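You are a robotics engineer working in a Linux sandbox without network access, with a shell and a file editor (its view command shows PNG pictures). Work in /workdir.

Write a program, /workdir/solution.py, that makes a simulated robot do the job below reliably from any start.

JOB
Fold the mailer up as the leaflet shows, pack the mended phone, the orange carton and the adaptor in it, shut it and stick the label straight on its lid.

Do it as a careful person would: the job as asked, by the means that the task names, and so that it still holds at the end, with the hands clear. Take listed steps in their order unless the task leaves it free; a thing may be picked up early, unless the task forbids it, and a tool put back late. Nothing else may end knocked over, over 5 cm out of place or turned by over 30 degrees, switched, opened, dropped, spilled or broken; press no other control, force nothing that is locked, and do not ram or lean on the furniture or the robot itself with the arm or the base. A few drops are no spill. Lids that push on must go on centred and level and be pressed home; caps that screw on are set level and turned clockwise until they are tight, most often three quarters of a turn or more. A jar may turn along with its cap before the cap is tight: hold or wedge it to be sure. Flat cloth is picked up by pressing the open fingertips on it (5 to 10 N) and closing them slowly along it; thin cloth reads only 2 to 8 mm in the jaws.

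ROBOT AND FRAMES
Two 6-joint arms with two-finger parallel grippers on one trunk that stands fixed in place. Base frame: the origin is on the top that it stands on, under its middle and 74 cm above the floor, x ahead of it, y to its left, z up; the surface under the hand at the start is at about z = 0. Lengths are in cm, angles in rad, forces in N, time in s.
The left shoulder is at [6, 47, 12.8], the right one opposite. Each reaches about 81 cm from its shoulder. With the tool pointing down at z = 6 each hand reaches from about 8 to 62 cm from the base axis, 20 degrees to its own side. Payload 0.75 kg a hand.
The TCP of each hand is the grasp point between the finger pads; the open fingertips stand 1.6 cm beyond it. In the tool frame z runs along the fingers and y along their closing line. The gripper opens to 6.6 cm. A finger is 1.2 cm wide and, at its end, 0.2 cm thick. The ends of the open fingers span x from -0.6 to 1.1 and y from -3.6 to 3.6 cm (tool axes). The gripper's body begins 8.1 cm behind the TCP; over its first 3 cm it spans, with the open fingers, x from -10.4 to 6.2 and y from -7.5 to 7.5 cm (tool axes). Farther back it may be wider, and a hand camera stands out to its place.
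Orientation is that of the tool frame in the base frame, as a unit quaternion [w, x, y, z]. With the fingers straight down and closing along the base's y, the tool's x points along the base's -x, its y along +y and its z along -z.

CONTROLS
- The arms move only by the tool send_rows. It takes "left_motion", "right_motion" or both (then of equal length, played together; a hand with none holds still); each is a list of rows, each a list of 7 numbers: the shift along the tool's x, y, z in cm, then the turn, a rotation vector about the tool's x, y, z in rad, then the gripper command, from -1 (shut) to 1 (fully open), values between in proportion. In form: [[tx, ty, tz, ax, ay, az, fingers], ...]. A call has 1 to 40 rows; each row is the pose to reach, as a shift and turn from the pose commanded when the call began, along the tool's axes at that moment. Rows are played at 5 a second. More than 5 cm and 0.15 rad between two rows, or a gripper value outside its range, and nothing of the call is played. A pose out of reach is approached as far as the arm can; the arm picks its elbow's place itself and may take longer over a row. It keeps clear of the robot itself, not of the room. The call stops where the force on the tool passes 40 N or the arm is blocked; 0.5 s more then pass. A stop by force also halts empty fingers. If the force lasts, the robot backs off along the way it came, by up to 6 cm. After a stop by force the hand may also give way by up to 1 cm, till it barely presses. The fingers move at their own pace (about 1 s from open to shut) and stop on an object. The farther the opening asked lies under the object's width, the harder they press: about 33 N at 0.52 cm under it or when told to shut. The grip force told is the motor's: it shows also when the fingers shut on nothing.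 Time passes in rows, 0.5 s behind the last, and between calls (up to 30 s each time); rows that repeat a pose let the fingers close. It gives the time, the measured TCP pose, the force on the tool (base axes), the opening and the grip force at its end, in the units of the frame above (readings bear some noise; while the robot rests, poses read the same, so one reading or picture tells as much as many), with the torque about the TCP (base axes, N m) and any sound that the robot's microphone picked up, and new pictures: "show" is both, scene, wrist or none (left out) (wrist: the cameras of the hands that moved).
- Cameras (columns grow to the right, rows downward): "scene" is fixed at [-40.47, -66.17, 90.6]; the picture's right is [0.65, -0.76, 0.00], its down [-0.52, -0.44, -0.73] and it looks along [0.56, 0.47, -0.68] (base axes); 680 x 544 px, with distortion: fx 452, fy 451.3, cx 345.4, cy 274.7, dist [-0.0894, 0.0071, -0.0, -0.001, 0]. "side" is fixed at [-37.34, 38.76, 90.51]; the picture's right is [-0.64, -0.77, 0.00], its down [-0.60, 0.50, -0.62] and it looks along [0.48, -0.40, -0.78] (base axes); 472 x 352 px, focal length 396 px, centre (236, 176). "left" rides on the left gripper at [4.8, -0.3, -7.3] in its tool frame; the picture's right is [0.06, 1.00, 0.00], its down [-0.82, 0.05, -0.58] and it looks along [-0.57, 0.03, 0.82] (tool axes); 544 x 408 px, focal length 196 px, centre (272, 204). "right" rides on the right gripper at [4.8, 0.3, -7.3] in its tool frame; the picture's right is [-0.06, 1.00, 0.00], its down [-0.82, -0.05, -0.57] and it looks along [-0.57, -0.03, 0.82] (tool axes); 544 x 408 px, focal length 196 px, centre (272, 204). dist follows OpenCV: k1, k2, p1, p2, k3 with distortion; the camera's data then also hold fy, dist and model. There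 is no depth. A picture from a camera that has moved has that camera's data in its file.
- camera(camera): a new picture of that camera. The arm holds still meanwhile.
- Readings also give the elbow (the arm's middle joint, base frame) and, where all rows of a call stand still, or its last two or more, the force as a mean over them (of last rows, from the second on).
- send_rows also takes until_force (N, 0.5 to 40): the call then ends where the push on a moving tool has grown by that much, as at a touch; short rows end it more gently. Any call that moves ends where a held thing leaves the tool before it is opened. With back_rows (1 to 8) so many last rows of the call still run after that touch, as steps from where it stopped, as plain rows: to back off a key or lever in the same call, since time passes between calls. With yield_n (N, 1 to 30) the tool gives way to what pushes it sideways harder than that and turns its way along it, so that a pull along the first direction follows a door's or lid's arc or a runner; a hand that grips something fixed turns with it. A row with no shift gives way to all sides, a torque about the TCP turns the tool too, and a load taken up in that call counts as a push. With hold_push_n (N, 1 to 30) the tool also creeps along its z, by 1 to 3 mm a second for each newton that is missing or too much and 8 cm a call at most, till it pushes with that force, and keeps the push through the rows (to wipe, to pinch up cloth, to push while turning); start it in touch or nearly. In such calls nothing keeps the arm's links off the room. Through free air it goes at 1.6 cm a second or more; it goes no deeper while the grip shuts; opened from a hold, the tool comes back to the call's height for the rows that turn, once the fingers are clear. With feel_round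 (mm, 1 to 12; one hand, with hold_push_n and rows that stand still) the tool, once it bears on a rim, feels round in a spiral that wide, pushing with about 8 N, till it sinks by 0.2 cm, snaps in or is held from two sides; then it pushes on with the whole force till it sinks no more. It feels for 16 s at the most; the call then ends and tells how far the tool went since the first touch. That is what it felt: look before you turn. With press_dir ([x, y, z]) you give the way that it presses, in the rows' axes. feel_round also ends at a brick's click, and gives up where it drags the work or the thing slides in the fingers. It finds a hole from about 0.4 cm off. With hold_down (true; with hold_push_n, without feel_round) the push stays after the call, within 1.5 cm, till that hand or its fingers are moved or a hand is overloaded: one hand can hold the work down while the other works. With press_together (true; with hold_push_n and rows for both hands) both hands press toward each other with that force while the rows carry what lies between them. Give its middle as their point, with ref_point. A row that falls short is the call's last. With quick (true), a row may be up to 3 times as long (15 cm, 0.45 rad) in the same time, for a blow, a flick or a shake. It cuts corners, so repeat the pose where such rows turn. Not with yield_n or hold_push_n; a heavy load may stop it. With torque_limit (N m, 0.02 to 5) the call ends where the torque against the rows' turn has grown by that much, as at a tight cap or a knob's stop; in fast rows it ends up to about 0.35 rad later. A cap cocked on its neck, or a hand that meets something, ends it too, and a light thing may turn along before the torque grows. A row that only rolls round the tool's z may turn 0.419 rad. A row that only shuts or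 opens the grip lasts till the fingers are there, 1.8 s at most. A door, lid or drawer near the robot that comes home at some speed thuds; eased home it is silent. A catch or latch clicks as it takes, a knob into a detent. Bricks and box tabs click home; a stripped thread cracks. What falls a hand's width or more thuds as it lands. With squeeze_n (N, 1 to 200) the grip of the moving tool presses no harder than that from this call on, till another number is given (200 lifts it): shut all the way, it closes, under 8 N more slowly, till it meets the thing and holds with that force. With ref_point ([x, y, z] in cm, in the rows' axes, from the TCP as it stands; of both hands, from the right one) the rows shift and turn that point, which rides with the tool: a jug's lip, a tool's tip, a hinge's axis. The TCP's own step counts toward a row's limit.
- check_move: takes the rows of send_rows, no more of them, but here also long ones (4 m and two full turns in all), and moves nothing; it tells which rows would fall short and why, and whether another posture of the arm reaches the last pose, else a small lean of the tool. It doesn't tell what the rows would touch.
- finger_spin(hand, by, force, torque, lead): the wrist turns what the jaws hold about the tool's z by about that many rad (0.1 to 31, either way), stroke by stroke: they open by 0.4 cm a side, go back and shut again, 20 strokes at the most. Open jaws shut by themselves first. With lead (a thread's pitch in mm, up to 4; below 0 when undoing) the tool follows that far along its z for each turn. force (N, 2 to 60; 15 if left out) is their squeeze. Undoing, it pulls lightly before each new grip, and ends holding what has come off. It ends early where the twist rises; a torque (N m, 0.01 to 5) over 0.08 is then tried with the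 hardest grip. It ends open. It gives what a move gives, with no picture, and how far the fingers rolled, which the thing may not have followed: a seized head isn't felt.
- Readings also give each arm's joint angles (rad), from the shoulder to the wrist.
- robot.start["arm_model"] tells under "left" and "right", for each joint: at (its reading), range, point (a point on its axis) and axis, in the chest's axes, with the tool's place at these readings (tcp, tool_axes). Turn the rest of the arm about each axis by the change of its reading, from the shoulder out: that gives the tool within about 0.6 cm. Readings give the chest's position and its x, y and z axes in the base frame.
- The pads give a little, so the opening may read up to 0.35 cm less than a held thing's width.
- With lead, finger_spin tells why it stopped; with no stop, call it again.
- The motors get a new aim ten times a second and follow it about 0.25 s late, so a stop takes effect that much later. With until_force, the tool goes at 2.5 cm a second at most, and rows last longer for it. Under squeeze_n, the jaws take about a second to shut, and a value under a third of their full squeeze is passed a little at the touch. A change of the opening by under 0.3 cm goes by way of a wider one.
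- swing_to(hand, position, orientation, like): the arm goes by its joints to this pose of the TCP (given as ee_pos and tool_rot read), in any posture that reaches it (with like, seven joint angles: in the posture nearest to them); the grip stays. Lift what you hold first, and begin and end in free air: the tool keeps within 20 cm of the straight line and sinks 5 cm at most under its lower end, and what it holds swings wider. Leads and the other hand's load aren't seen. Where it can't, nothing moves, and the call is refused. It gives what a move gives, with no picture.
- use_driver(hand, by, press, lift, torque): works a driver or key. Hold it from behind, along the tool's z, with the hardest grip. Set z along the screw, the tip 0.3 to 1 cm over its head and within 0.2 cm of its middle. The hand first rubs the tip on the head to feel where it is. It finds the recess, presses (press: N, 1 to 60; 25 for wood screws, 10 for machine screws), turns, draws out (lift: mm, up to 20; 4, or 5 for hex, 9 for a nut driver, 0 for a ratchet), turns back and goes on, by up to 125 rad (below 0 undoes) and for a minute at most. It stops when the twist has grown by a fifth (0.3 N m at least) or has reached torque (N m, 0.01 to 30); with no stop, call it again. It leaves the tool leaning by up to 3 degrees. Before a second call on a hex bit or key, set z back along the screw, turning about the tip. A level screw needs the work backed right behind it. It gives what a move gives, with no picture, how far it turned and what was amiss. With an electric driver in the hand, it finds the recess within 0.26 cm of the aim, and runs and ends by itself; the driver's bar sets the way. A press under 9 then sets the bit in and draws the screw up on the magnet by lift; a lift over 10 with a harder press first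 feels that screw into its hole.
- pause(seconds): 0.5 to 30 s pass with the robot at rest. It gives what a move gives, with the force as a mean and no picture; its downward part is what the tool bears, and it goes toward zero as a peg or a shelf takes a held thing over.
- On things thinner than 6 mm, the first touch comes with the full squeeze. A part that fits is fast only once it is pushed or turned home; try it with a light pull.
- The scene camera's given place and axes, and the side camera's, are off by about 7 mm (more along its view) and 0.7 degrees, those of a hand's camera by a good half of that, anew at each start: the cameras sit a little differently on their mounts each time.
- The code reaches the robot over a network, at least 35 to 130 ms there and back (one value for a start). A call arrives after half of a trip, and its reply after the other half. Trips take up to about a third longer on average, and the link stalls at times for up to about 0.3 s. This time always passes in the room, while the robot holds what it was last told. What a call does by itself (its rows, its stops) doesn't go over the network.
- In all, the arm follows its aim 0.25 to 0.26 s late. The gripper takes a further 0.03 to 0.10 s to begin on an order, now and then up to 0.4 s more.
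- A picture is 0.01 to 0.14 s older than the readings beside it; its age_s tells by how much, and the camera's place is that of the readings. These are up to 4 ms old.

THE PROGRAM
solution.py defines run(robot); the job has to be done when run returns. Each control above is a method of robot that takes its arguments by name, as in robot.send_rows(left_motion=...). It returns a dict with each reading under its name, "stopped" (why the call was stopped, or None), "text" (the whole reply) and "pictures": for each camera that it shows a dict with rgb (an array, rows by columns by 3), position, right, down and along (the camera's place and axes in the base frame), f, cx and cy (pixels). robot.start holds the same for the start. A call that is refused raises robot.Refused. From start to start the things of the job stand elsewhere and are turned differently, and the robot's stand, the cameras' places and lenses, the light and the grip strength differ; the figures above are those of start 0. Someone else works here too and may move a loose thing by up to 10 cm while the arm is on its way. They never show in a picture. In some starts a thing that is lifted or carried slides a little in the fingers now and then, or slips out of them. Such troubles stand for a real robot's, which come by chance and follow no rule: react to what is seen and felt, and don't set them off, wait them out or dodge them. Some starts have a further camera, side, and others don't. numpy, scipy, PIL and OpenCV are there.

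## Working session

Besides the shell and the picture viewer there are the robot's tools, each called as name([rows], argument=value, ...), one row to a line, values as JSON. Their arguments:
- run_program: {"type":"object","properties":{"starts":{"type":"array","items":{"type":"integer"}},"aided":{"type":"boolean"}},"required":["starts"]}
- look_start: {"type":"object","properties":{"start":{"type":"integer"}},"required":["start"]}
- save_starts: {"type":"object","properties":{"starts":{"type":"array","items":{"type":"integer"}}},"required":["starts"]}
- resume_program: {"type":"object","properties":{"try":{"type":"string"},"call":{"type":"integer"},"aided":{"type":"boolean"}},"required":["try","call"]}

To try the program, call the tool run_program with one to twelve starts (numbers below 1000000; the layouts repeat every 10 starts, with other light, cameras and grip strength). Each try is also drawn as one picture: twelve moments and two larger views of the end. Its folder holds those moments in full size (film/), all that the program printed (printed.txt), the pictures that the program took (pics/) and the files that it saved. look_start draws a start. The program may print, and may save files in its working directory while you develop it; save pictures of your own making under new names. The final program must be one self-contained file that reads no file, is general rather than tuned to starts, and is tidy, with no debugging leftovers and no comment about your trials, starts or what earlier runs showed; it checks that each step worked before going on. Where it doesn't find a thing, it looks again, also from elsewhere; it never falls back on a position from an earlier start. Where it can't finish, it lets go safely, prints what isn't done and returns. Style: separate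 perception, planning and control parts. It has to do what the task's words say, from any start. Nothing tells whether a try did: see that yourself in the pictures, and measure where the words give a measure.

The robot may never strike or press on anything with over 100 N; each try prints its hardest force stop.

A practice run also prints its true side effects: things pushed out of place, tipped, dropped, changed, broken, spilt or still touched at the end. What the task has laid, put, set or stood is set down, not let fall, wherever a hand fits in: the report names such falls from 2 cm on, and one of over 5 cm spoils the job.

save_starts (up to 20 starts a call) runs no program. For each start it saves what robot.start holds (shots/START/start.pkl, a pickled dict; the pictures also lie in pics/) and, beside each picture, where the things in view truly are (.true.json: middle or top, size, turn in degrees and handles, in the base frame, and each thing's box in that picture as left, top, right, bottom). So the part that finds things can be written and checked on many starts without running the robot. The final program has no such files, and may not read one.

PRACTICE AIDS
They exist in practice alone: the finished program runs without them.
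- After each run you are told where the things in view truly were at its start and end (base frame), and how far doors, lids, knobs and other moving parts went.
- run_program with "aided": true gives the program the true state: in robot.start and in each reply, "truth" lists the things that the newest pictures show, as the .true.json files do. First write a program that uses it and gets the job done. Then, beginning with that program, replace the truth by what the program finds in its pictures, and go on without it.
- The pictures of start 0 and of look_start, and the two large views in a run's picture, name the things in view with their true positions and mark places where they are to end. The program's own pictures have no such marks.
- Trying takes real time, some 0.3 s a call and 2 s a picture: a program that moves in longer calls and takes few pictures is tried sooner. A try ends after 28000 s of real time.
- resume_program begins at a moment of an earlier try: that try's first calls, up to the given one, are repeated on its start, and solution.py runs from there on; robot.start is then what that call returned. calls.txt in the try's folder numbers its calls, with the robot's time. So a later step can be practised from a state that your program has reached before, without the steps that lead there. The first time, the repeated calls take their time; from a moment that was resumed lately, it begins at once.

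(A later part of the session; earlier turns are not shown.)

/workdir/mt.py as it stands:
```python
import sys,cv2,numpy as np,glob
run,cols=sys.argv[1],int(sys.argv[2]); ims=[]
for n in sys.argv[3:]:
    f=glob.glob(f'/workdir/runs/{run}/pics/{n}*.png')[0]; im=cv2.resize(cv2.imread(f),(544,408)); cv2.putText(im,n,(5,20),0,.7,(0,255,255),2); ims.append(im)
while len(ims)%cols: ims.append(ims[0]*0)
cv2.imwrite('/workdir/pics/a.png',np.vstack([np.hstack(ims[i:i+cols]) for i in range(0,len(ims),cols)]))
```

run_program(starts=[500,501,502,503,504,505,506,507,508,509])

```text
start 500: the program ran to its end; ended at 765 s after 558 calls; force stops 0; side effects: none; picture: runs/140_start500/film.png
truly, at the start (base frame, cm): mailer middle [14.5, -9.0, 0.2], turned -95.0 degrees; mended phone middle [5.2, 25.9, 0.8], turned -93.0 degrees; mailer inside top [14.9, -9.0, 0.3], turned -95.0 degrees; orange carton middle [20.1, 32.6, 0.8], turned -87.0 degrees; adaptor middle [17.3, 22.6, 1.1], turned -102.0 degrees; label middle [29.2, -42.6, 7.5], turned -127.0 degrees; mailer lid middle [33.7, -10.6, 0.2], turned to -0.0 degrees (shut 90.0, open 0.0); mailer tuck flap middle [42.8, -11.3, 0.2], turned to -0.0 degrees (shut 90.0, open 0.0); mailer left lid wing middle [34.7, 1.3, 0.2], turned to 0.0 degrees (shut 90.0, open 0.0); mailer back wall middle [24.2, -9.8, 0.2], turned to -0.0 degrees (shut 90.0, open 0.0); mailer left back ear middle [25.1, 3.0, 0.2], turned to 0.0 degrees (shut 90.0, open 0.0); mailer right lid wing middle [32.7, -22.4, 0.2], turned to 0.0 degrees (shut 90.0, open 0.0); brown tape roll middle [54.5, 40.0, 2.4], turned -90.0 degrees; mailer right back ear middle [23.0, -22.5, 0.2], turned to 0.0 degrees (shut 90.0, open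 0.0); mailer left outer wall middle [15.6, 4.9, 0.2], turned to 0.0 degrees (shut 90.0, open 0.0); mailer left wall top middle [15.9, 8.8, 0.2], turned to 0.0 degrees (shut 90.0, open 0.0)
truly, at the end (base frame, cm): mailer middle [27.9, 2.5, 0.2], turned -89.0 degrees; label middle [28.2, 2.6, 7.2], turned -89.0 degrees; mailer left wall top middle [27.7, 12.5, 7.3], turned to 83.6 degrees (shut 90.0, open 0.0); label feeder middle [32.2, -44.9, 3.8], turned -127.0 degrees; mailer left outer wall middle [27.7, 12.9, 3.7], turned to 89.6 degrees (shut 90.0, open 0.0); mailer left lid wing middle [27.8, 11.5, 4.4], turned to 95.0 degrees (shut 90.0, open 0.0); mailer left inner wall middle [27.7, 12.1, 3.8], turned to 95.8 degrees (shut 90.0, open 0.0); mailer right wall top middle [28.1, -7.5, 7.3], turned to 82.0 degrees (shut 90.0, open 0.0); mailer right outer wall middle [28.1, -7.8, 3.7], turned to 89.7 degrees (shut 90.0, open 0.0); mailer right front ear middle [24.3, -7.6, 3.8], turned to 89.5 degrees (shut 90.0, open 0.0); mailer right inner wall middle [28.1, -7.1, 3.9], turned to 97.4 degrees (shut 90.0, open 0.0); mailer lid middle [27.9, 2.5, 7.0], turned to 91.1 degrees (shut 90.0, open 0.0); mailer tuck flap middle [22.0, 2.4, 3.6], turned to 88.4 degrees (shut 90.0, open 0.0); mailer front wall middle [21.4, 2.4, 3.7], turned to 83.9 degrees (shut 90.0, open 0.0); mailer back wall middle [34.0, 2.6, 3.7], turned to 91.1 degrees (shut 90.0, open 0.0); leaflet middle [52.4, -51.0, 13.3], turned -90.0 degrees
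truly, parts that move: mailer lid turns from 90 (shut) to 0 (open) degrees: -0 at the start, -13.4 to 91.2 on the way, 91.1 at the end; mailer tuck flap turns from 90 (shut) to 0 (open) degrees: -0 at the start, -0.5 to 108.4 on the way, 88.4 at the end; mailer left lid wing turns from 90 (shut) to 0 (open) degrees: 0 at the start, 0 to 172 on the way, 95 at the end; mailer back wall turns from 90 (shut) to 0 (open) degrees: -0 at the start, -0 to 137.4 on the way, 91.1 at the end; mailer left back ear turns from 90 (shut) to 0 (open) degrees: 0 at the start, -5.1 to 165.1 on the way, 89.6 at the end; mailer right lid wing turns from 90 (shut) to 0 (open) degrees: 0 at the start, 0 to 172 on the way, 93.7 at the end; mailer right back ear turns from 90 (shut) to 0 (open) degrees: 0 at the start, -101.9 to 167.5 on the way, 89.5 at the end; mailer left outer wall turns from 90 (shut) to 0 (open) degrees: 0 at the start, 0 to 90.4 on the way, 89.6 at the end
The mailer is folded, packed, shut and labelled.

start 501: the program ran to its end; ended at 830 s after 593 calls; force stops 0; side effects: none; picture: runs/140_start501/film.png
truly, at the start (base frame, cm): mailer middle [22.3, -12.7, 0.2], turned -68.0 degrees; mended phone middle [5.1, 24.5, 0.8], turned -90.0 degrees; mailer inside top [22.7, -12.5, 0.3], turned -68.0 degrees; orange carton middle [21.1, 25.7, 0.8], turned -109.0 degrees; adaptor middle [26.9, 18.1, 1.1], turned -100.0 degrees; label middle [26.1, -48.7, 7.5], turned -98.0 degrees; mailer left lid wing middle [35.7, 5.6, 0.2], turned to 0.0 degrees (shut 90.0, open 0.0); mailer right back ear middle [35.9, -20.9, 0.2], turned to 0.0 degrees (shut 90.0, open 0.0); mailer right lid wing middle [44.6, -16.4, 0.2], turned to 0.0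 degrees (shut 90.0, open 0.0); mailer left back ear middle [26.4, 2.8, 0.2], turned to 0.0 degrees (shut 90.0, open 0.0); mailer right wall top middle [29.0, -29.1, 0.2], turned to 0.0 degrees (shut 90.0, open 0.0); mailer right inner wall middle [30.4, -32.7, 0.2], turned to 0.0 degrees (shut 90.0, open 0.0); mailer right outer wall middle [27.5, -25.5, 0.2], turned to 0.0 degrees (shut 90.0, open 0.0); mailer lid middle [40.1, -5.4, 0.2], turned to -0.0 degrees (shut 90.0, open 0.0); mailer back wall middle [31.3, -9.0, 0.2], turned to -0.0 degrees (shut 90.0, open 0.0); mailer left wall top middle [15.6, 3.8, 0.2], turned to 0.0 degrees (shut 90.0, open 0.0)
truly, at the end (base frame, cm): mailer middle [27.6, 2.5, 0.2], turned -88.0 degrees; label middle [27.8, 2.6, 7.2], turned -88.0 degrees; mailer left wall top middle [27.2, 12.5, 7.3], turned to 83.2 degrees (shut 90.0, open 0.0); mailer left outer wall middle [27.2, 12.8, 3.7], turned to 89.6 degrees (shut 90.0, open 0.0); mailer left inner wall middle [27.2, 12.1, 3.8], turned to 96.2 degrees (shut 90.0, open 0.0); mailer left front ear middle [23.5, 12.3, 3.8], turned to 89.5 degrees (shut 90.0, open 0.0); mailer left lid wing middle [27.9, 11.4, 4.4], turned to 97.5 degrees (shut 90.0, open 0.0); mailer right wall top middle [28.1, -7.5, 7.3], turned to 88.6 degrees (shut 90.0, open 0.0); label feeder middle [29.9, -49.2, 3.8], turned -98.0 degrees; mailer right outer wall middle [28.1, -7.8, 3.7], turned to 89.6 degrees (shut 90.0, open 0.0); mailer right front ear middle [24.3, -7.7, 3.8], turned to 89.5 degrees (shut 90.0, open 0.0); mailer right inner wall middle [28.1, -7.1, 3.8], turned to 90.8 degrees (shut 90.0, open 0.0); mailer lid middle [28.2, 2.5, 7.0], turned to 95.8 degrees (shut 90.0, open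 0.0); mailer tuck flap middle [22.0, 2.3, 3.6], turned to 83.3 degrees (shut 90.0, open 0.0); mailer back wall middle [34.0, 2.8, 3.7], turned to 86.4 degrees (shut 90.0, open 0.0); mailer front wall middle [21.1, 2.2, 3.7], turned to 84.3 degrees (shut 90.0, open 0.0)
truly, parts that move: mailer left lid wing turns from 90 (shut) to 0 (open) degrees: 0 at the start, 0 to 172 on the way, 97.5 at the end; mailer right back ear turns from 90 (shut) to 0 (open) degrees: 0 at the start, -100.9 to 167.7 on the way, 89.5 at the end; mailer right lid wing turns from 90 (shut) to 0 (open) degrees: 0 at the start, 0 to 172 on the way, 90.4 at the end; mailer left back ear turns from 90 (shut) to 0 (open) degrees: 0 at the start, -6 to 165.9 on the way, 89.5 at the end; mailer right wall top turns from 90 (shut) to 0 (open) degrees: 0 at the start, -0.2 to 95 on the way, 88.6 at the end; mailer right inner wall turns from 90 (shut) to 0 (open) degrees: 0 at the start, -0.4 to 110.2 on the way, 90.8 at the end; mailer right outer wall turns from 90 (shut) to 0 (open) degrees: 0 at the start, 0 to 90.6 on the way, 89.6 at the end; mailer lid turns from 90 (shut) to 0 (open) degrees: -0 at the start, -12.5 to 95.8 on the way, 95.8 at the end
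fold the right wing: not yet as it should be.
The mailer is folded, packed, shut and labelled.

start 502: the program ran to its end; ended at 885 s after 617 calls; force stops 0; side effects: none; picture: runs/140_start502/film.png
truly, at the start (base frame, cm): mailer middle [19.9, -4.8, 0.2], turned -102.0 degrees; mended phone middle [6.2, 21.9, 0.8], turned -108.0 degrees; mailer inside top [20.3, -4.9, 0.3], turned -102.0 degrees; orange carton middle [6.2, 33.3, 0.8], turned -110.0 degrees; adaptor middle [27.7, 23.9, 1.1], turned -108.0 degrees; label middle [24.0, -46.6, 7.5], turned -78.0 degrees; mailer lid middle [38.7, -8.9, 0.2], turned to -0.0 degrees (shut 90.0, open 0.0); mailer back wall middle [29.4, -6.9, 0.2], turned to -0.0 degrees (shut 90.0, open 0.0); mailer right lid wing middle [36.2, -20.5, 0.2], turned to 0.0 degrees (shut 90.0, open 0.0); mailer right back ear middle [26.6, -19.3, 0.2], turned to 0.0 degrees (shut 90.0, open 0.0); mailer left inner wall middle [24.6, 16.3, 0.2], turned to 0.0 degrees (shut 90.0, open 0.0); mailer tuck flap middle [47.7, -10.9, 0.2], turned to -0.0 degrees (shut 90.0, open 0.0); mailer left wall top middle [23.7, 12.5, 0.2], turned to 0.0 degrees (shut 90.0, open 0.0); mailer left lid wing middle [41.3, 2.6, 0.2], turned to 0.0 degrees (shut 90.0, open 0.0); mailer left back ear middle [32.0, 5.6, 0.2], turned to 0.0 degrees (shut 90.0, open 0.0); mailer left outer wall middle [22.9, 8.7, 0.2], turned to 0.0 degrees (shut 90.0, open 0.0)
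truly, at the end (base frame, cm): mailer middle [28.0, 2.4, 0.2], turned -90.0 degrees; label middle [28.3, 2.3, 7.2], turned -90.0 degrees; mailer left wall top middle [27.9, 12.4, 7.3], turned to 81.6 degrees (shut 90.0, open 0.0); label feeder middle [27.7, -45.8, 3.8], turned -78.0 degrees; mailer left outer wall middle [27.9, 12.7, 3.7], turned to 89.7 degrees (shut 90.0, open 0.0); mailer left inner wall middle [27.9, 12.0, 3.9], turned to 97.8 degrees (shut 90.0, open 0.0); mailer left lid wing middle [28.0, 11.3, 4.4], turned to 95.9 degrees (shut 90.0, open 0.0); mailer right wall top middle [28.0, -7.6, 7.3], turned to 83.0 degrees (shut 90.0, open 0.0); mailer right outer wall middle [28.0, -8.0, 3.7], turned to 89.7 degrees (shut 90.0, open 0.0); mailer right front ear middle [24.3, -7.7, 3.8], turned to 89.5 degrees (shut 90.0, open 0.0); mailer right inner wall middle [28.0, -7.3, 3.8], turned to 96.4 degrees (shut 90.0, open 0.0); mailer lid middle [28.0, 2.4, 7.0], turned to 91.1 degrees (shut 90.0, open 0.0); leaflet middle [49.4, -51.1, 13.3], turned -83.0 degrees; mailer tuck flap middle [22.1, 2.3, 3.6], turned to 88.4 degrees (shut 90.0, open 0.0); mailer front wall middle [21.5, 2.3, 3.7], turned to 83.9 degrees (shut 90.0, open 0.0); mailer back wall middle [34.1, 2.4, 3.7], turned to 91.1 degrees (shut 90.0, open 0.0)
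truly, parts that move: mailer lid turns from 90 (shut) to 0 (open) degrees: -0 at the start, -13.6 to 91.2 on the way, 91.1 at the end; mailer back wall turns from 90 (shut) to 0 (open) degrees: -0 at the start, -0 to 137.5 on the way, 91.1 at the end; mailer right lid wing turns from 90 (shut) to 0 (open) degrees: 0 at the start, 0 to 172 on the way, 92.6 at the end; mailer right back ear turns from 90 (shut) to 0 (open) degrees: 0 at the start, -101.6 to 167.2 on the way, 89.7 at the end; mailer left inner wall turns from 90 (shut) to 0 (open) degrees: 0 at the start, -0.1 to 109.7 on the way, 97.8 at the end; mailer tuck flap turns from 90 (shut) to 0 (open) degrees: -0 at the start, -0.3 to 112.2 on the way, 88.4 at the end; mailer left wall top turns from 90 (shut) to 0 (open) degrees: 0 at the start, -0.1 to 90.5 on the way, 81.6 at the end; mailer left lid wing turns from 90 (shut) to 0 (open) degrees: 0 at the start, 0 to 172 on the way, 95.9 at the end
lift the front edge: not yet as it should be.
The mailer is folded, packed, shut and labelled.

start 503: the program ran to its end; ended at 786 s after 571 calls; force stops 0; side effects: none; picture: runs/140_start503/film.png
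truly, at the start (base frame, cm): mailer middle [16.6, -5.7, 0.2], turned -101.0 degrees; mended phone middle [4.4, 19.4, 0.8], turned -62.0 degrees; mailer inside top [17.0, -5.8, 0.3], turned -101.0 degrees; orange carton middle [26.3, 31.7, 0.8], turned -95.0 degrees; adaptor middle [20.0, 24.0, 1.1], turned -110.0 degrees; label middle [26.4, -45.7, 7.5], turned -69.0 degrees; mailer lid middle [35.5, -9.5, 0.2], turned to -0.0 degrees (shut 90.0, open 0.0); mailer back wall middle [26.2, -7.6, 0.2], turned to -0.0 degrees (shut 90.0, open 0.0); mailer tuck flap middle [44.5, -11.3, 0.2], turned to -0.0 degrees (shut 90.0, open 0.0); mailer right lid wing middle [33.2, -21.1, 0.2], turned to 0.0 degrees (shut 90.0, open 0.0); mailer left lid wing middle [37.9, 2.1, 0.2], turned to 0.0 degrees (shut 90.0, open 0.0); mailer right back ear middle [23.5, -20.1, 0.2], turned to 0.0 degrees (shut 90.0, open 0.0); mailer left back ear middle [28.5, 4.9, 0.2], turned to 0.0 degrees (shut 90.0, open 0.0); mailer left inner wall middle [20.9, 15.5, 0.2], turned to 0.0 degrees (shut 90.0, open 0.0); mailer left wall top middle [20.2, 11.7, 0.2], turned to 0.0 degrees (shut 90.0, open 0.0); mailer left outer wall middle [19.4, 7.9, 0.2], turned to 0.0 degrees (shut 90.0, open 0.0)
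truly, at the end (base frame, cm): label middle [28.0, 2.7, 7.2], turned -91.0 degrees; mailer left wall top middle [27.8, 12.6, 7.3], turned to 84.2 degrees (shut 90.0, open 0.0); label feeder middle [29.9, -44.4, 3.8], turned -70.0 degrees; mailer left outer wall middle [27.8, 12.9, 3.7], turned to 89.6 degrees (shut 90.0, open 0.0); mailer left front ear middle [24.0, 12.6, 3.8], turned to 89.5 degrees (shut 90.0, open 0.0); mailer left lid wing middle [27.9, 11.6, 4.4], turned to 93.5 degrees (shut 90.0, open 0.0); mailer left inner wall middle [27.8, 12.2, 3.8], turned to 95.2 degrees (shut 90.0, open 0.0); mailer right wall top middle [27.8, -7.4, 7.3], turned to 80.6 degrees (shut 90.0, open 0.0); mailer right outer wall middle [27.8, -7.8, 3.7], turned to 89.7 degrees (shut 90.0, open 0.0); mailer right front ear middle [24.0, -7.4, 3.8], turned to 89.5 degrees (shut 90.0, open 0.0); mailer right inner wall middle [27.8, -7.1, 3.9], turned to 98.8 degrees (shut 90.0, open 0.0); mailer lid middle [27.8, 2.6, 7.0], turned to 91.1 degrees (shut 90.0, open 0.0); leaflet middle [51.8, -48.1, 13.3], turned -92.0 degrees; mailer tuck flap middle [21.9, 2.6, 3.6], turned to 88.4 degrees (shut 90.0, open 0.0); mailer front wall middle [21.3, 2.6, 3.7], turned to 83.9 degrees (shut 90.0, open 0.0); mailer back wall middle [33.9, 2.6, 3.7], turned to 91.1 degrees (shut 90.0, open 0.0)
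truly, parts that move: mailer lid turns from 90 (shut) to 0 (open) degrees: -0 at the start, -13.6 to 91.2 on the way, 91.1 at the end; mailer back wall turns from 90 (shut) to 0 (open) degrees: -0 at the start, -0 to 138.7 on the way, 91.1 at the end; mailer tuck flap turns from 90 (shut) to 0 (open) degrees: -0 at the start, -0 to 107.9 on the way, 88.4 at the end; mailer right lid wing turns from 90 (shut) to 0 (open) degrees: 0 at the start, 0 to 169.6 on the way, 89.9 at the end; mailer left lid wing turns from 90 (shut) to 0 (open) degrees: 0 at the start, 0 to 172 on the way, 93.5 at the end; mailer right back ear turns from 90 (shut) to 0 (open) degrees: 0 at the start, -101.5 to 168.2 on the way, 89.5 at the end; mailer left back ear turns from 90 (shut) to 0 (open) degrees: 0 at the start, -7.5 to 168 on the way, 89.7 at the end; mailer left inner wall turns from 90 (shut) to 0 (open) degrees: 0 at the start, -0.1 to 109.6 on the way, 95.2 at the end
The mailer is folded, packed, shut and labelled.

start 504: the program ran to its end; ended at 810 s after 583 calls; force stops 0; side effects: none; picture: runs/140_start504/film.png
truly, at the start (base frame, cm): mailer middle [17.5, -6.2, 0.2], turned -90.0 degrees; mended phone middle [5.6, 23.2, 0.8], turned -80.0 degrees; mailer inside top [17.9, -6.2, 0.3], turned -90.0 degrees; orange carton middle [15.2, 32.7, 0.8], turned -48.0 degrees; adaptor middle [33.2, 15.6, 1.1], turned -78.0 degrees; label middle [29.4, -33.5, 7.5], turned -90.0 degrees; mailer back wall middle [27.3, -6.2, 0.2], turned to -0.0 degrees (shut 90.0, open 0.0); mailer left inner wall middle [17.6, 15.5, 0.2], turned to 0.0 degrees (shut 90.0, open 0.0); mailer left lid wing middle [36.8, 5.7, 0.2], turned to 0.0 degrees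 (shut 90.0, open 0.0); mailer left back ear middle [27.1, 6.6, 0.2], turned to 0.0 degrees (shut 90.0, open 0.0); mailer lid middle [36.8, -6.2, 0.2], turned to -0.0 degrees (shut 90.0, open 0.0); mailer right back ear middle [27.1, -18.9, 0.2], turned to 0.0 degrees (shut 90.0, open 0.0); mailer left wall top middle [17.6, 11.6, 0.2], turned to 0.0 degrees (shut 90.0, open 0.0); mailer right lid wing middle [36.8, -18.0, 0.2], turned to 0.0 degrees (shut 90.0, open 0.0); mailer right outer wall middle [17.5, -20.1, 0.2], turned to 0.0 degrees (shut 90.0, open 0.0); mailer left outer wall middle [17.6, 7.7, 0.2], turned to 0.0 degrees (shut 90.0, open 0.0)
truly, at the end (base frame, cm): mailer middle [27.6, 2.2, 0.2], turned -89.0 degrees; label middle [27.8, 2.3, 7.2], turned -90.0 degrees; label feeder middle [33.2, -33.5, 3.8], turned -89.0 degrees; mailer left wall top middle [27.5, 12.3, 7.3], turned to 80.8 degrees (shut 90.0, open 0.0); mailer left outer wall middle [27.5, 12.6, 3.7], turned to 89.7 degrees (shut 90.0, open 0.0); mailer left inner wall middle [27.5, 11.9, 3.9], turned to 98.5 degrees (shut 90.0, open 0.0); mailer left lid wing middle [27.6, 11.2, 4.4], turned to 95.4 degrees (shut 90.0, open 0.0); mailer right wall top middle [27.7, -7.8, 7.3], turned to 82.1 degrees (shut 90.0, open 0.0); mailer right outer wall middle [27.7, -8.1, 3.7], turned to 89.7 degrees (shut 90.0, open 0.0); mailer right front ear middle [24.0, -7.8, 3.9], turned to 89.7 degrees (shut 90.0, open 0.0); mailer right inner wall middle [27.7, -7.4, 3.8], turned to 97.3 degrees (shut 90.0, open 0.0); mailer lid middle [27.7, 2.2, 7.0], turned to 91.1 degrees (shut 90.0, open 0.0); leaflet middle [51.1, -49.6, 13.3], turned -92.0 degrees; mailer tuck flap middle [21.7, 2.2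, 3.6], turned to 88.4 degrees (shut 90.0, open 0.0); mailer front wall middle [21.1, 2.2, 3.7], turned to 83.7 degrees (shut 90.0, open 0.0); mailer back wall middle [33.7, 2.3, 3.7], turned to 91.1 degrees (shut 90.0, open 0.0)
truly, parts that move: mailer back wall turns from 90 (shut) to 0 (open) degrees: -0 at the start, -0 to 138 on the way, 91.1 at the end; mailer left inner wall turns from 90 (shut) to 0 (open) degrees: 0 at the start, 0 to 110.1 on the way, 98.5 at the end; mailer left lid wing turns from 90 (shut) to 0 (open) degrees: 0 at the start, 0 to 172 on the way, 95.4 at the end; mailer left back ear turns from 90 (shut) to 0 (open) degrees: 0 at the start, -6.2 to 166 on the way, 89.5 at the end; mailer lid turns from 90 (shut) to 0 (open) degrees: -0 at the start, -14.7 to 91.2 on the way, 91.1 at the end; mailer right back ear turns from 90 (shut) to 0 (open) degrees: 0 at the start, -101.2 to 168 on the way, 89.8 at the end; mailer left wall top turns from 90 (shut) to 0 (open) degrees: 0 at the start, 0 to 91.4 on the way, 80.8 at the end; mailer right lid wing turns from 90 (shut) to 0 (open) degrees: 0 at the start, 0 to 172 on the way, 94.2 at the end
The mailer is folded, packed, shut and labelled.

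start 505: the program ran to its end; ended at 785 s after 573 calls; force stops 0; side effects: none; picture: runs/140_start505/film.png
truly, at the start (base frame, cm): mailer middle [16.9, -6.4, 0.2], turned -104.0 degrees; mended phone middle [6.3, 23.5, 0.8], turned -69.0 degrees; mailer inside top [17.2, -6.5, 0.3], turned -104.0 degrees; orange carton middle [23.7, 32.3, 0.8], turned -108.0 degrees; adaptor middle [29.1, 22.3, 1.1], turned -113.0 degrees; label middle [26.9, -36.3, 7.5], turned -99.0 degrees; mailer left lid wing middle [38.4, 0.5, 0.2], turned to 0.0 degrees (shut 90.0, open 0.0); mailer lid middle [35.5, -11.1, 0.2], turned to -0.0 degrees (shut 90.0, open 0.0); mailer back wall middle [26.3, -8.8, 0.2], turned to -0.0 degrees (shut 90.0, open 0.0); mailer left back ear middle [29.2, 3.6, 0.2], turned to 0.0 degrees (shut 90.0, open 0.0); mailer tuck flap middle [44.4, -13.3, 0.2], turned to -0.0 degrees (shut 90.0, open 0.0); mailer left inner wall middle [22.0, 14.5, 0.2], turned to 0.0 degrees (shut 90.0, open 0.0); mailer right lid wing middle [32.7, -22.6, 0.2], turned to 0.0 degrees (shut 90.0, open 0.0); mailer left outer wall middle [20.2, 7.0, 0.2], turned to 0.0 degrees (shut 90.0, open 0.0); mailer left wall top middle [21.1, 10.8, 0.2], turned to 0.0 degrees (shut 90.0, open 0.0); mailer right back ear middle [23.1, -21.1, 0.2], turned to 0.0 degrees (shut 90.0, open 0.0)
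truly, at the end (base frame, cm): label middle [28.5, 2.4, 7.2], turned -93.0 degrees; label feeder middle [30.7, -36.9, 3.8], turned -98.0 degrees; mailer left wall top middle [28.6, 12.1, 7.3], turned to 82.6 degrees (shut 90.0, open 0.0); mailer left outer wall middle [28.6, 12.5, 3.7], turned to 89.7 degrees (shut 90.0, open 0.0); mailer left front ear middle [24.9, 12.3, 3.8], turned to 89.5 degrees (shut 90.0, open 0.0); mailer left lid wing middle [28.7, 11.2, 4.4], turned to 93.2 degrees (shut 90.0, open 0.0); mailer left inner wall middle [28.6, 11.8, 3.8], turned to 96.8 degrees (shut 90.0, open 0.0); mailer right wall top middle [27.9, -7.9, 7.3], turned to 81.9 degrees (shut 90.0, open 0.0); mailer right outer wall middle [27.9, -8.2, 3.7], turned to 89.7 degrees (shut 90.0, open 0.0); mailer right front ear middle [24.1, -7.7, 3.8], turned to 89.5 degrees (shut 90.0, open 0.0); mailer right inner wall middle [27.9, -7.5, 3.9], turned to 97.5 degrees (shut 90.0, open 0.0); mailer lid middle [28.3, 2.1, 7.0], turned to 91.1 degrees (shut 90.0, open 0.0); leaflet middle [50.6, -46.7, 13.3], turned -93.0 degrees; mailer tuck flap middle [22.3, 2.4, 3.6], turned to 88.4 degrees (shut 90.0, open 0.0); mailer front wall middle [21.7, 2.4, 3.7], turned to 83.9 degrees (shut 90.0, open 0.0); mailer back wall middle [34.3, 1.9, 3.7], turned to 91.1 degrees (shut 90.0, open 0.0)
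truly, parts that move: mailer left lid wing turns from 90 (shut) to 0 (open) degrees: 0 at the start, 0 to 172 on the way, 93.2 at the end; mailer lid turns from 90 (shut) to 0 (open) degrees: -0 at the start, -14.1 to 91.2 on the way, 91.1 at the end; mailer back wall turns from 90 (shut) to 0 (open) degrees: -0 at the start, -0 to 137.8 on the way, 91.1 at the end; mailer left back ear turns from 90 (shut) to 0 (open) degrees: 0 at the start, -5.8 to 167.4 on the way, 89.7 at the end; mailer tuck flap turns from 90 (shut) to 0 (open) degrees: -0 at the start, -0 to 108.5 on the way, 88.4 at the end; mailer left inner wall turns from 90 (shut) to 0 (open) degrees: 0 at the start, -0.3 to 110.1 on the way, 96.8 at the end; mailer right lid wing turns from 90 (shut) to 0 (open) degrees: 0 at the start, 0 to 166.3 on the way, 89.2 at the end; mailer left outer wall turns from 90 (shut) to 0 (open) degrees: 0 at the start, -0.5 to 90.4 on the way, 89.7 at the end
The mailer is folded, packed, shut and labelled.

start 506: the program ran to its end; ended at 799 s after 571 calls; force stops 0; side effects: none; picture: runs/140_start506/film.png
truly, at the start (base frame, cm): mailer middle [20.8, -0.5, 0.2], turned -53.0 degrees; mended phone middle [2.7, 24.6, 0.8], turned -94.0 degrees; mailer inside top [21.1, -0.3, 0.3], turned -53.0 degrees; orange carton middle [20.5, 35.6, 0.8], turned -48.0 degrees; adaptor middle [17.8, 23.4, 1.1], turned -104.0 degrees; label middle [27.7, -48.2, 7.5], turned -124.0 degrees; mailer right back ear middle [36.1, -5.0, 0.2], turned to 0.0 degrees (shut 90.0, open 0.0); mailer right outer wall middle [29.1, -11.7, 0.2], turned to 0.0 degrees (shut 90.0, open 0.0); mailer back wall middle [28.6, 5.3, 0.2], turned to -0.0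 degrees (shut 90.0, open 0.0); mailer right wall top middle [31.4, -14.8, 0.2], turned to 0.0 degrees (shut 90.0, open 0.0); mailer right front ear middle [20.7, -16.5, 0.2], turned to -0.0 degrees (shut 90.0, open 0.0); mailer right inner wall middle [33.7, -17.9, 0.2], turned to 0.0 degrees (shut 90.0, open 0.0); mailer front wall middle [13.0, -6.3, 0.2], turned to 0.0 degrees (shut 90.0, open 0.0); mailer right lid wing middle [43.3, 1.5, 0.2], turned to 0.0 degrees (shut 90.0, open 0.0); mailer lid middle [36.2, 11.0, 0.2], turned to -0.0 degrees (shut 90.0, open 0.0); mailer left lid wing middle [29.2, 20.5, 0.2], turned to 0.0 degrees (shut 90.0, open 0.0)
truly, at the end (base frame, cm): mailer middle [27.8, 2.3, 0.2], turned -91.0 degrees; label middle [27.9, 2.3, 7.2], turned -91.0 degrees; mailer left wall top middle [27.9, 12.3, 7.3], turned to 81.9 degrees (shut 90.0, open 0.0); mailer left front ear middle [24.1, 12.3, 3.9], turned to 89.9 degrees (shut 90.0, open 0.0); mailer left outer wall middle [27.9, 12.7, 3.7], turned to 89.7 degrees (shut 90.0, open 0.0); mailer left lid wing middle [28.0, 11.3, 4.4], turned to 95.0 degrees (shut 90.0, open 0.0); mailer left inner wall middle [27.9, 12.0, 3.9], turned to 97.5 degrees (shut 90.0, open 0.0); mailer right wall top middle [27.7, -7.7, 7.3], turned to 82.0 degrees (shut 90.0, open 0.0); label feeder middle [30.9, -50.3, 3.8], turned -124.0 degrees; mailer right outer wall middle [27.7, -8.0, 3.7], turned to 89.7 degrees (shut 90.0, open 0.0); mailer right front ear middle [24.0, -7.6, 3.9], turned to 89.9 degrees (shut 90.0, open 0.0); mailer right inner wall middle [27.7, -7.3, 3.9], turned to 97.3 degrees (shut 90.0, open 0.0); mailer lid middle [27.9, 2.3, 7.0], turned to 91.1 degrees (shut 90.0,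 open 0.0); leaflet middle [51.3, -46.6, 13.3], turned -87.0 degrees; mailer tuck flap middle [21.9, 2.4, 3.6], turned to 88.4 degrees (shut 90.0, open 0.0); mailer front wall middle [21.3, 2.4, 3.7], turned to 83.7 degrees (shut 90.0, open 0.0)
truly, parts that move: mailer right back ear turns from 90 (shut) to 0 (open) degrees: 0 at the start, -101.2 to 168.8 on the way, 89.7 at the end; mailer right outer wall turns from 90 (shut) to 0 (open) degrees: 0 at the start, -1.6 to 90.6 on the way, 89.7 at the end; mailer back wall turns from 90 (shut) to 0 (open) degrees: -0 at the start, -0 to 137.2 on the way, 91.1 at the end; mailer right wall top turns from 90 (shut) to 0 (open) degrees: 0 at the start, -1.5 to 88.2 on the way, 82 at the end; mailer right front ear turns from 90 (shut) to 0 (open) degrees: -0 at the start, -7 to 172 on the way, 89.9 at the end; mailer right inner wall turns from 90 (shut) to 0 (open) degrees: 0 at the start, -1.1 to 110.3 on the way, 97.3 at the end; mailer front wall turns from 90 (shut) to 0 (open) degrees: 0 at the start, -0.7 to 141.7 on the way, 83.7 at the end; mailer right lid wing turns from 90 (shut) to 0 (open) degrees: 0 at the start, 0 to 172 on the way, 91.3 at the end
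The mailer is folded, packed, shut and labelled.

start 507: the program ran to its end; ended at 801 s after 583 calls; force stops 0; side effects: none; picture: runs/140_start507/film.png
truly, at the start (base frame, cm): mailer middle [16.4, -10.8, 0.2], turned -92.0 degrees; mended phone middle [5.5, 20.3, 0.8], turned -87.0 degrees; mailer inside top [16.8, -10.8, 0.3], turned -92.0 degrees; orange carton middle [19.4, 35.7, 0.8], turned -118.0 degrees; adaptor middle [18.6, 23.0, 1.1], turned -79.0 degrees; label middle [24.1, -40.2, 9.0], turned -82.0 degrees; mailer lid middle [35.6, -11.3, 0.2], turned to 0.0 degrees (shut 90.0, open 0.0); mailer back wall middle [26.1, -11.1, 0.2], turned to 0.0 degrees (shut 90.0, open 0.0); mailer right lid wing middle [35.3, -23.2, 0.2], turned to 0.0 degrees (shut 90.0, open 0.0); mailer right back ear middle [25.6, -23.8, 0.2], turned to 0.0 degrees (shut 90.0, open 0.0); mailer tuck flap middle [44.8, -11.6, 0.2], turned to 0.0 degrees (shut 90.0, open 0.0); mailer left lid wing middle [36.0, 0.5, 0.2], turned to 0.0 degrees (shut 90.0, open 0.0); mailer left back ear middle [26.3, 1.7, 0.2], turned to 0.0 degrees (shut 90.0, open 0.0); mailer right outer wall middle [16.0, -24.7, 0.2], turned to 0.0 degrees (shut 90.0, open 0.0); mailer right wall top middle [15.9, -28.6, 0.2], turned to 0.0 degrees (shut 90.0, open 0.0); mailer left inner wall middle [17.0, 10.8, 0.2], turned to 0.0 degrees (shut 90.0, open 0.0)
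truly, at the end (base frame, cm): mailer middle [27.9, 2.5, 0.2], turned -89.0 degrees; label middle [28.2, 2.5, 7.2], turned -90.0 degrees; label feeder middle [27.4, -39.9, 3.8], turned -82.0 degrees; mailer left wall top middle [27.8, 12.5, 7.3], turned to 82.7 degrees (shut 90.0, open 0.0); mailer left outer wall middle [27.8, 12.9, 3.7], turned to 89.7 degrees (shut 90.0, open 0.0); mailer left front ear middle [24.1, 12.5, 3.9], turned to 89.8 degrees (shut 90.0, open 0.0); mailer left lid wing middle [27.9, 11.5, 4.4], turned to 95.1 degrees (shut 90.0, open 0.0); mailer left inner wall middle [27.8, 12.2, 3.8], turned to 96.7 degrees (shut 90.0, open 0.0); mailer right wall top middle [28.0, -7.5, 7.3], turned to 80.7 degrees (shut 90.0, open 0.0); mailer right outer wall middle [28.0, -7.8, 3.7], turned to 89.7 degrees (shut 90.0, open 0.0); mailer right front ear middle [24.2, -7.5, 3.9], turned to 89.5 degrees (shut 90.0, open 0.0); mailer right inner wall middle [28.0, -7.1, 3.9], turned to 98.7 degrees (shut 90.0, open 0.0); leaflet middle [50.2, -46.7, 13.3], turned -89.0 degrees; mailer lid middle [27.9, 2.5, 7.0], turned to 91.1 degrees (shut 90.0, open 0.0); mailer tuck flap middle [22.0, 2.5, 3.6], turned to 88.4 degrees (shut 90.0, open 0.0); mailer front wall middle [21.4, 2.5, 3.7], turned to 83.8 degrees (shut 90.0, open 0.0)
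truly, parts that move: mailer lid turns from 90 (shut) to 0 (open) degrees: 0 at the start, -14.1 to 91.2 on the way, 91.1 at the end; mailer back wall turns from 90 (shut) to 0 (open) degrees: 0 at the start, 0 to 138 on the way, 91.1 at the end; mailer right lid wing turns from 90 (shut) to 0 (open) degrees: 0 at the start, 0 to 172 on the way, 91.5 at the end; mailer right back ear turns from 90 (shut) to 0 (open) degrees: 0 at the start, -101.4 to 170 on the way, 89.5 at the end; mailer tuck flap turns from 90 (shut) to 0 (open) degrees: 0 at the start, 0 to 107 on the way, 88.4 at the end; mailer left lid wing turns from 90 (shut) to 0 (open) degrees: 0 at the start, 0 to 172 on the way, 95.1 at the end; mailer left back ear turns from 90 (shut) to 0 (open) degrees: 0 at the start, -6.1 to 163.3 on the way, 89.7 at the end; mailer right outer wall turns from 90 (shut) to 0 (open) degrees: 0 at the start, -4.1 to 90.5 on the way, 89.7 at the end
The mailer is folded, packed, shut and labelled.

start 508: the program ran to its end; ended at 857 s after 582 calls; force stops 0; side effects: none; picture: runs/140_start508/film.png
truly, at the start (base frame, cm): mailer middle [17.7, -13.5, 0.2], turned -56.0 degrees; mended phone middle [4.7, 22.7, 0.8], turned -65.0 degrees; mailer inside top [18.0, -13.2, 0.3], turned -56.0 degrees; orange carton middle [19.8, 30.6, 0.8], turned -80.0 degrees; adaptor middle [25.9, 20.4, 1.1], turned -87.0 degrees; label middle [23.8, -50.4, 7.5], turned -77.0 degrees; mailer right back ear middle [32.8, -18.7, 0.2], turned to 0.0 degrees (shut 90.0, open 0.0); mailer right wall top middle [27.7, -28.2, 0.2], turned to 0.0 degrees (shut 90.0, open 0.0); mailer right outer wall middle [25.5, -25.0, 0.2], turned to 0.0 degrees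 (shut 90.0, open 0.0); mailer right inner wall middle [29.8, -31.4, 0.2], turned to 0.0 degrees (shut 90.0, open 0.0); mailer right lid wing middle [40.3, -12.5, 0.2], turned to 0.0 degrees (shut 90.0, open 0.0); mailer left lid wing middle [27.0, 7.2, 0.2], turned to 0.0 degrees (shut 90.0, open 0.0); mailer tuck flap middle [41.2, 2.5, 0.2], turned to -0.0 degrees (shut 90.0, open 0.0); mailer lid middle [33.6, -2.7, 0.2], turned to -0.0 degrees (shut 90.0, open 0.0); mailer back wall middle [25.7, -8.0, 0.2], turned to -0.0 degrees (shut 90.0, open 0.0); mailer right front ear middle [16.9, -29.4, 0.2], turned to -0.0 degrees (shut 90.0, open 0.0)
truly, at the end (base frame, cm): mailer middle [27.6, 2.6, 0.2], turned -90.0 degrees; label middle [27.8, 2.6, 7.2], turned -90.0 degrees; mailer left wall top middle [27.5, 12.6, 7.3], turned to 80.1 degrees (shut 90.0, open 0.0); mailer left outer wall middle [27.5, 12.9, 3.7], turned to 89.7 degrees (shut 90.0, open 0.0); mailer left inner wall middle [27.5, 12.2, 3.9], turned to 99.3 degrees (shut 90.0, open 0.0); mailer left lid wing middle [27.6, 11.5, 4.4], turned to 95.7 degrees (shut 90.0, open 0.0); mailer right wall top middle [27.7, -7.4, 7.3], turned to 81.5 degrees (shut 90.0, open 0.0); label feeder middle [27.5, -49.5, 3.8], turned -77.0 degrees; mailer right outer wall middle [27.7, -7.8, 3.7], turned to 89.7 degrees (shut 90.0, open 0.0); mailer right front ear middle [23.9, -7.5, 3.9], turned to 89.8 degrees (shut 90.0, open 0.0); mailer right inner wall middle [27.7, -7.1, 3.9], turned to 97.9 degrees (shut 90.0, open 0.0); mailer lid middle [27.6, 2.6, 7.0], turned to 91.1 degrees (shut 90.0, open 0.0); leaflet middle [49.7, -48.8, 13.3], turned -85.0 degrees; mailer tuck flap middle [21.7, 2.5, 3.6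], turned to 88.4 degrees (shut 90.0, open 0.0); mailer front wall middle [21.1, 2.5, 3.7], turned to 83.7 degrees (shut 90.0, open 0.0); mailer back wall middle [33.7, 2.6, 3.7], turned to 91.1 degrees (shut 90.0, open 0.0)
truly, parts that move: mailer right back ear turns from 90 (shut) to 0 (open) degrees: 0 at the start, -101.7 to 166.9 on the way, 89.7 at the end; mailer right wall top turns from 90 (shut) to 0 (open) degrees: 0 at the start, -1.2 to 85.7 on the way, 81.5 at the end; mailer right outer wall turns from 90 (shut) to 0 (open) degrees: 0 at the start, -0.8 to 90.6 on the way, 89.7 at the end; mailer right inner wall turns from 90 (shut) to 0 (open) degrees: 0 at the start, -0.8 to 110 on the way, 97.9 at the end; mailer right lid wing turns from 90 (shut) to 0 (open) degrees: 0 at the start, 0 to 172 on the way, 92.5 at the end; mailer left lid wing turns from 90 (shut) to 0 (open) degrees: 0 at the start, 0 to 172 on the way, 95.7 at the end; mailer tuck flap turns from 90 (shut) to 0 (open) degrees: -0 at the start, -0 to 108.5 on the way, 88.4 at the end; mailer lid turns from 90 (shut) to 0 (open) degrees: -0 at the start, -12.5 to 91.2 on the way, 91.1 at the end
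take the label: not yet as it should be.
The mailer is folded, packed, shut and labelled.

start 509: the program ran to its end; ended at 793 s after 560 calls; force stops 0; side effects: none; picture: runs/140_start509/film.png
truly, at the start (base frame, cm): mailer middle [24.7, -4.0, 0.2], turned -118.0 degrees; mended phone middle [6.5, 25.7, 0.8], turned -79.0 degrees; mailer inside top [25.0, -4.2, 0.3], turned -118.0 degrees; orange carton middle [30.3, 26.9, 0.8], turned -83.0 degrees; adaptor middle [19.7, 19.6, 1.1], turned -99.0 degrees; label middle [26.3, -40.2, 7.5], turned -63.0 degrees; mailer back wall middle [33.3, -8.5, 0.2], turned to -0.0 degrees (shut 90.0, open 0.0); mailer right back ear middle [27.2, -19.7, 0.2], turned to 0.0 degrees (shut 90.0, open 0.0); mailer right outer wall middle [18.2, -16.2, 0.2], turned to 0.0 degrees (shut 90.0, open 0.0); mailer lid middle [41.7, -13.0, 0.2], turned to -0.0 degrees (shut 90.0, open 0.0); mailer right wall top middle [16.4, -19.7, 0.2], turned to 0.0 degrees (shut 90.0, open 0.0); mailer front wall middle [16.1, 0.6, 0.2], turned to 0.0 degrees (shut 90.0, open 0.0); mailer right lid wing middle [36.2, -23.5, 0.2], turned to 0.0 degrees (shut 90.0, open 0.0); mailer left back ear middle [39.1, 2.8, 0.2], turned to 0.0 degrees (shut 90.0, open 0.0); mailer right front ear middle [10.3, -10.8, 0.2], turned to -0.0 degrees (shut 90.0, open 0.0); mailer left inner wall middle [34.8, 15.1, 0.2], turned to 0.0 degrees (shut 90.0, open 0.0)
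truly, at the end (base frame, cm): mailer middle [28.2, 2.4, 0.2], turned -89.0 degrees; label middle [28.4, 2.4, 7.2], turned -89.0 degrees; label feeder middle [29.7, -38.5, 3.8], turned -63.0 degrees; mailer left wall top middle [28.0, 12.4, 7.3], turned to 82.5 degrees (shut 90.0, open 0.0); mailer left outer wall middle [28.0, 12.7, 3.7], turned to 89.7 degrees (shut 90.0, open 0.0); mailer left front ear middle [24.3, 12.3, 3.9], turned to 89.6 degrees (shut 90.0, open 0.0); mailer left lid wing middle [28.1, 11.3, 4.4], turned to 95.7 degrees (shut 90.0, open 0.0); mailer left inner wall middle [28.0, 12.0, 3.8], turned to 96.9 degrees (shut 90.0, open 0.0); mailer right wall top middle [28.4, -7.6, 7.3], turned to 81.2 degrees (shut 90.0, open 0.0); mailer right outer wall middle [28.4, -8.0, 3.7], turned to 89.7 degrees (shut 90.0, open 0.0); mailer right front ear middle [24.6, -7.7, 3.9], turned to 89.5 degrees (shut 90.0, open 0.0); mailer right inner wall middle [28.4, -7.3, 3.9], turned to 98.2 degrees (shut 90.0, open 0.0); mailer lid middle [28.2, 2.4, 7.0], turned to 91.1 degrees (shut 90.0, open 0.0); leaflet middle [49.6, -49.1, 13.3], turned -88.0 degrees; mailer tuck flap middle [22.3, 2.3, 3.6], turned to 88.4 degrees (shut 90.0, open 0.0); mailer front wall middle [21.7, 2.3, 3.7], turned to 83.8 degrees (shut 90.0, open 0.0)
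truly, parts that move: mailer back wall turns from 90 (shut) to 0 (open) degrees: -0 at the start, -0 to 137.8 on the way, 91.1 at the end; mailer right back ear turns from 90 (shut) to 0 (open) degrees: 0 at the start, -101.6 to 168.4 on the way, 89.5 at the end; mailer right outer wall turns from 90 (shut) to 0 (open) degrees: 0 at the start, 0 to 90.6 on the way, 89.7 at the end; mailer lid turns from 90 (shut) to 0 (open) degrees: -0 at the start, -12.9 to 91.2 on the way, 91.1 at the end; mailer right wall top turns from 90 (shut) to 0 (open) degrees: 0 at the start, -1.3 to 88.2 on the way, 81.2 at the end; mailer front wall turns from 90 (shut) to 0 (open) degrees: 0 at the start, -0.8 to 141 on the way, 83.8 at the end; mailer right lid wing turns from 90 (shut) to 0 (open) degrees: 0 at the start, 0 to 172 on the way, 94.3 at the end; mailer left back ear turns from 90 (shut) to 0 (open) degrees: 0 at the start, -5.8 to 164.3 on the way, 89.7 at the end
The mailer is folded, packed, shut and labelled.
```

```bash
cd /workdir; cp solution.py final_v4.py; cp -r src src_v6; ls runs/140_start501/pics | grep png | tr '\n' ' ' | sed 's/.png//g; s/_scene/S/g; s/_side/D/g; s/_left/L/g; s/_right/R/g'; echo; ls runs/140_start508/pics | grep png | tail -50| tr '\n' ' ' | sed 's/.png//g; s/_scene/S/g; s/_side/D/g; s/_left/L/g; s/_right/R/g'
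```

```text
000L 000R 000S 000D 003S 004D 005L 006R 008L 011L 013L 016L 019L 023R 025R 028R 030R 033R 035S 036D 037S 038D 040R 041S 042D 044L 048L 050L 064L 066L 080S 081D 082L 083R 089S 090D 091L 092R 100S 101D 102L 103R 133S 134D 135L 136R 147S 148D 149L 150R 153S 154D 155L 156R 161S 162D 163L 164R 171S 172D 173L 174R 177S 178D 179L 180R 185S 186D 187L 188R 194S 195D 196L 197R 205S 206D 207L 208R 210S 211D 212L 213R 216S 217D 218L 219R 226S 227D 228L 229R 243S 244D 245L 246R 253S 254D 255L 256R 263S 264D 265L 266R 274S 275D 276L 277R 279S 280D 281L 282R 286S 287D 288L 289R 294S 295D 296L 297R 305S 306D 307L 308R 318S 319D 320L 321R 323S 324D 325L 326R 333S 334D 335L 336R 342S 343D 344L 345R 352S 353D 354L 355R 363S 364D 365L 366R 368S 369D 370L 371R 375S 376D 377L 378R 380S 381D 382L 383R 391S 392D 393L 394R 404S 405D 406L 407R 411S 412D 413L 414R 423S 424D 425L 426R 442S 443D 444L 445R 448S 449D 450L 451R 456S 457D 458L 459R 463S 464D 465L 466R 468S 469D 470L 471R 478L 480L 485S 486D 487L 488R 494S 495D 496L 497R 500L 502L 507S 508D 509L 510R 516S 517D 518L 519R 522L 524L 529S 530D 531L 532R 538S 539D 540L 541R 543S 544D 545L 546R 552S 553D 554L 555R 557R 568R 572L 575L 576S 577D 578L 579R 615S 616D 617L 618R 
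459S 460D 461L 462R 465L 467L 472S 473D 474L 475R 481S 482D 483L 484R 487L 489L 494S 495D 496L 497R 503S 504D 505L 506R 508S 509D 510L 511R 517S 518D 519L 520R 522R 533R 541S 542D 543L 544R 546R 557R 561L 564L 565S 566D 567L 568R 604S 605D 606L 607R 
```

View /workdir/runs/140_start501/film.png

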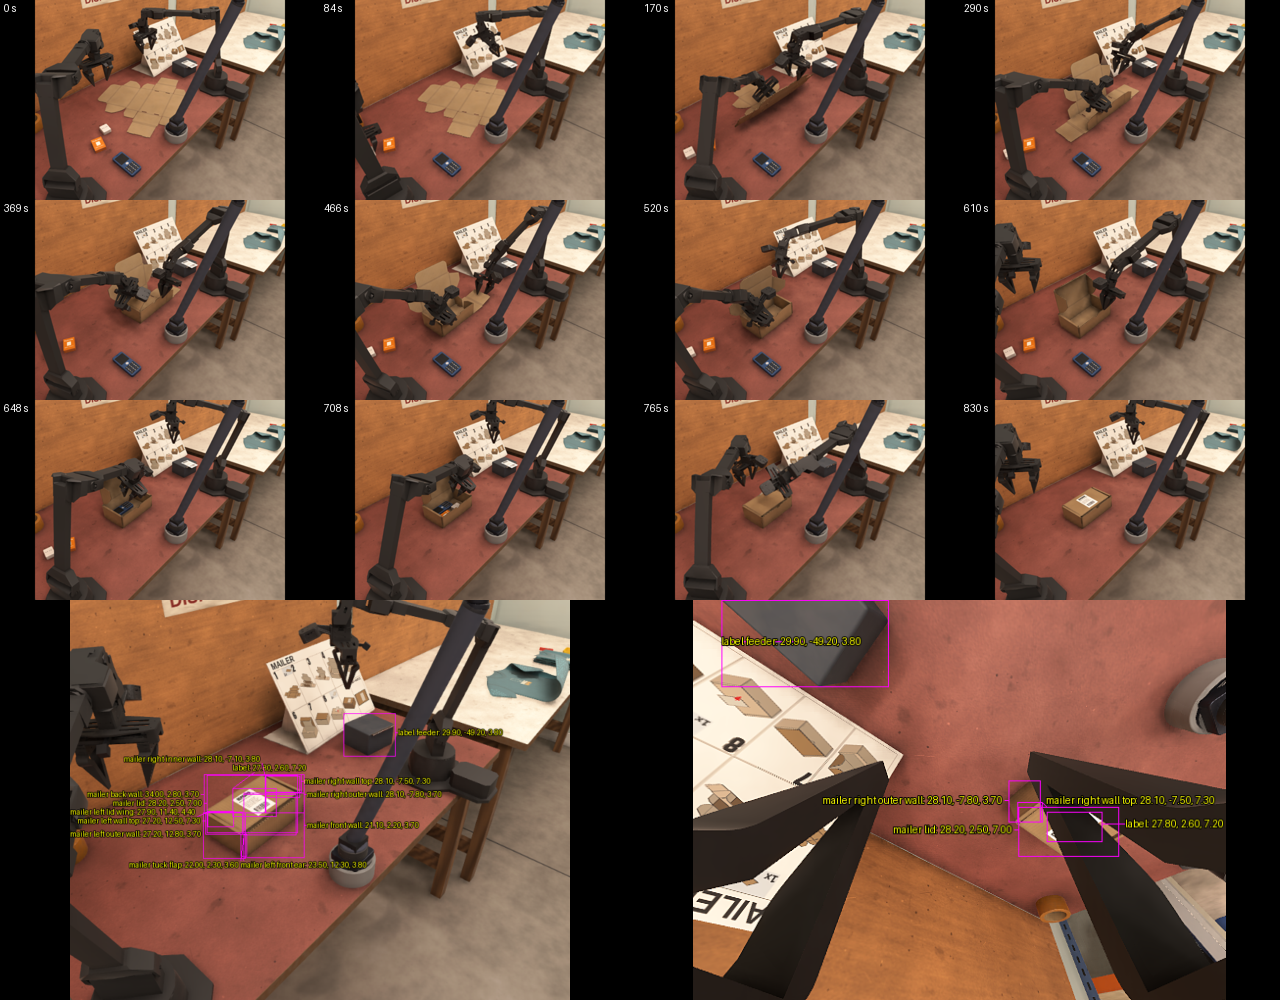

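```bash
cd /workdir; python mt.py 140_start501 3 366_r 371_r 378_r 383_r 394_r 407_r 480_l 524_l 531_l
```

```text
(no output)
```

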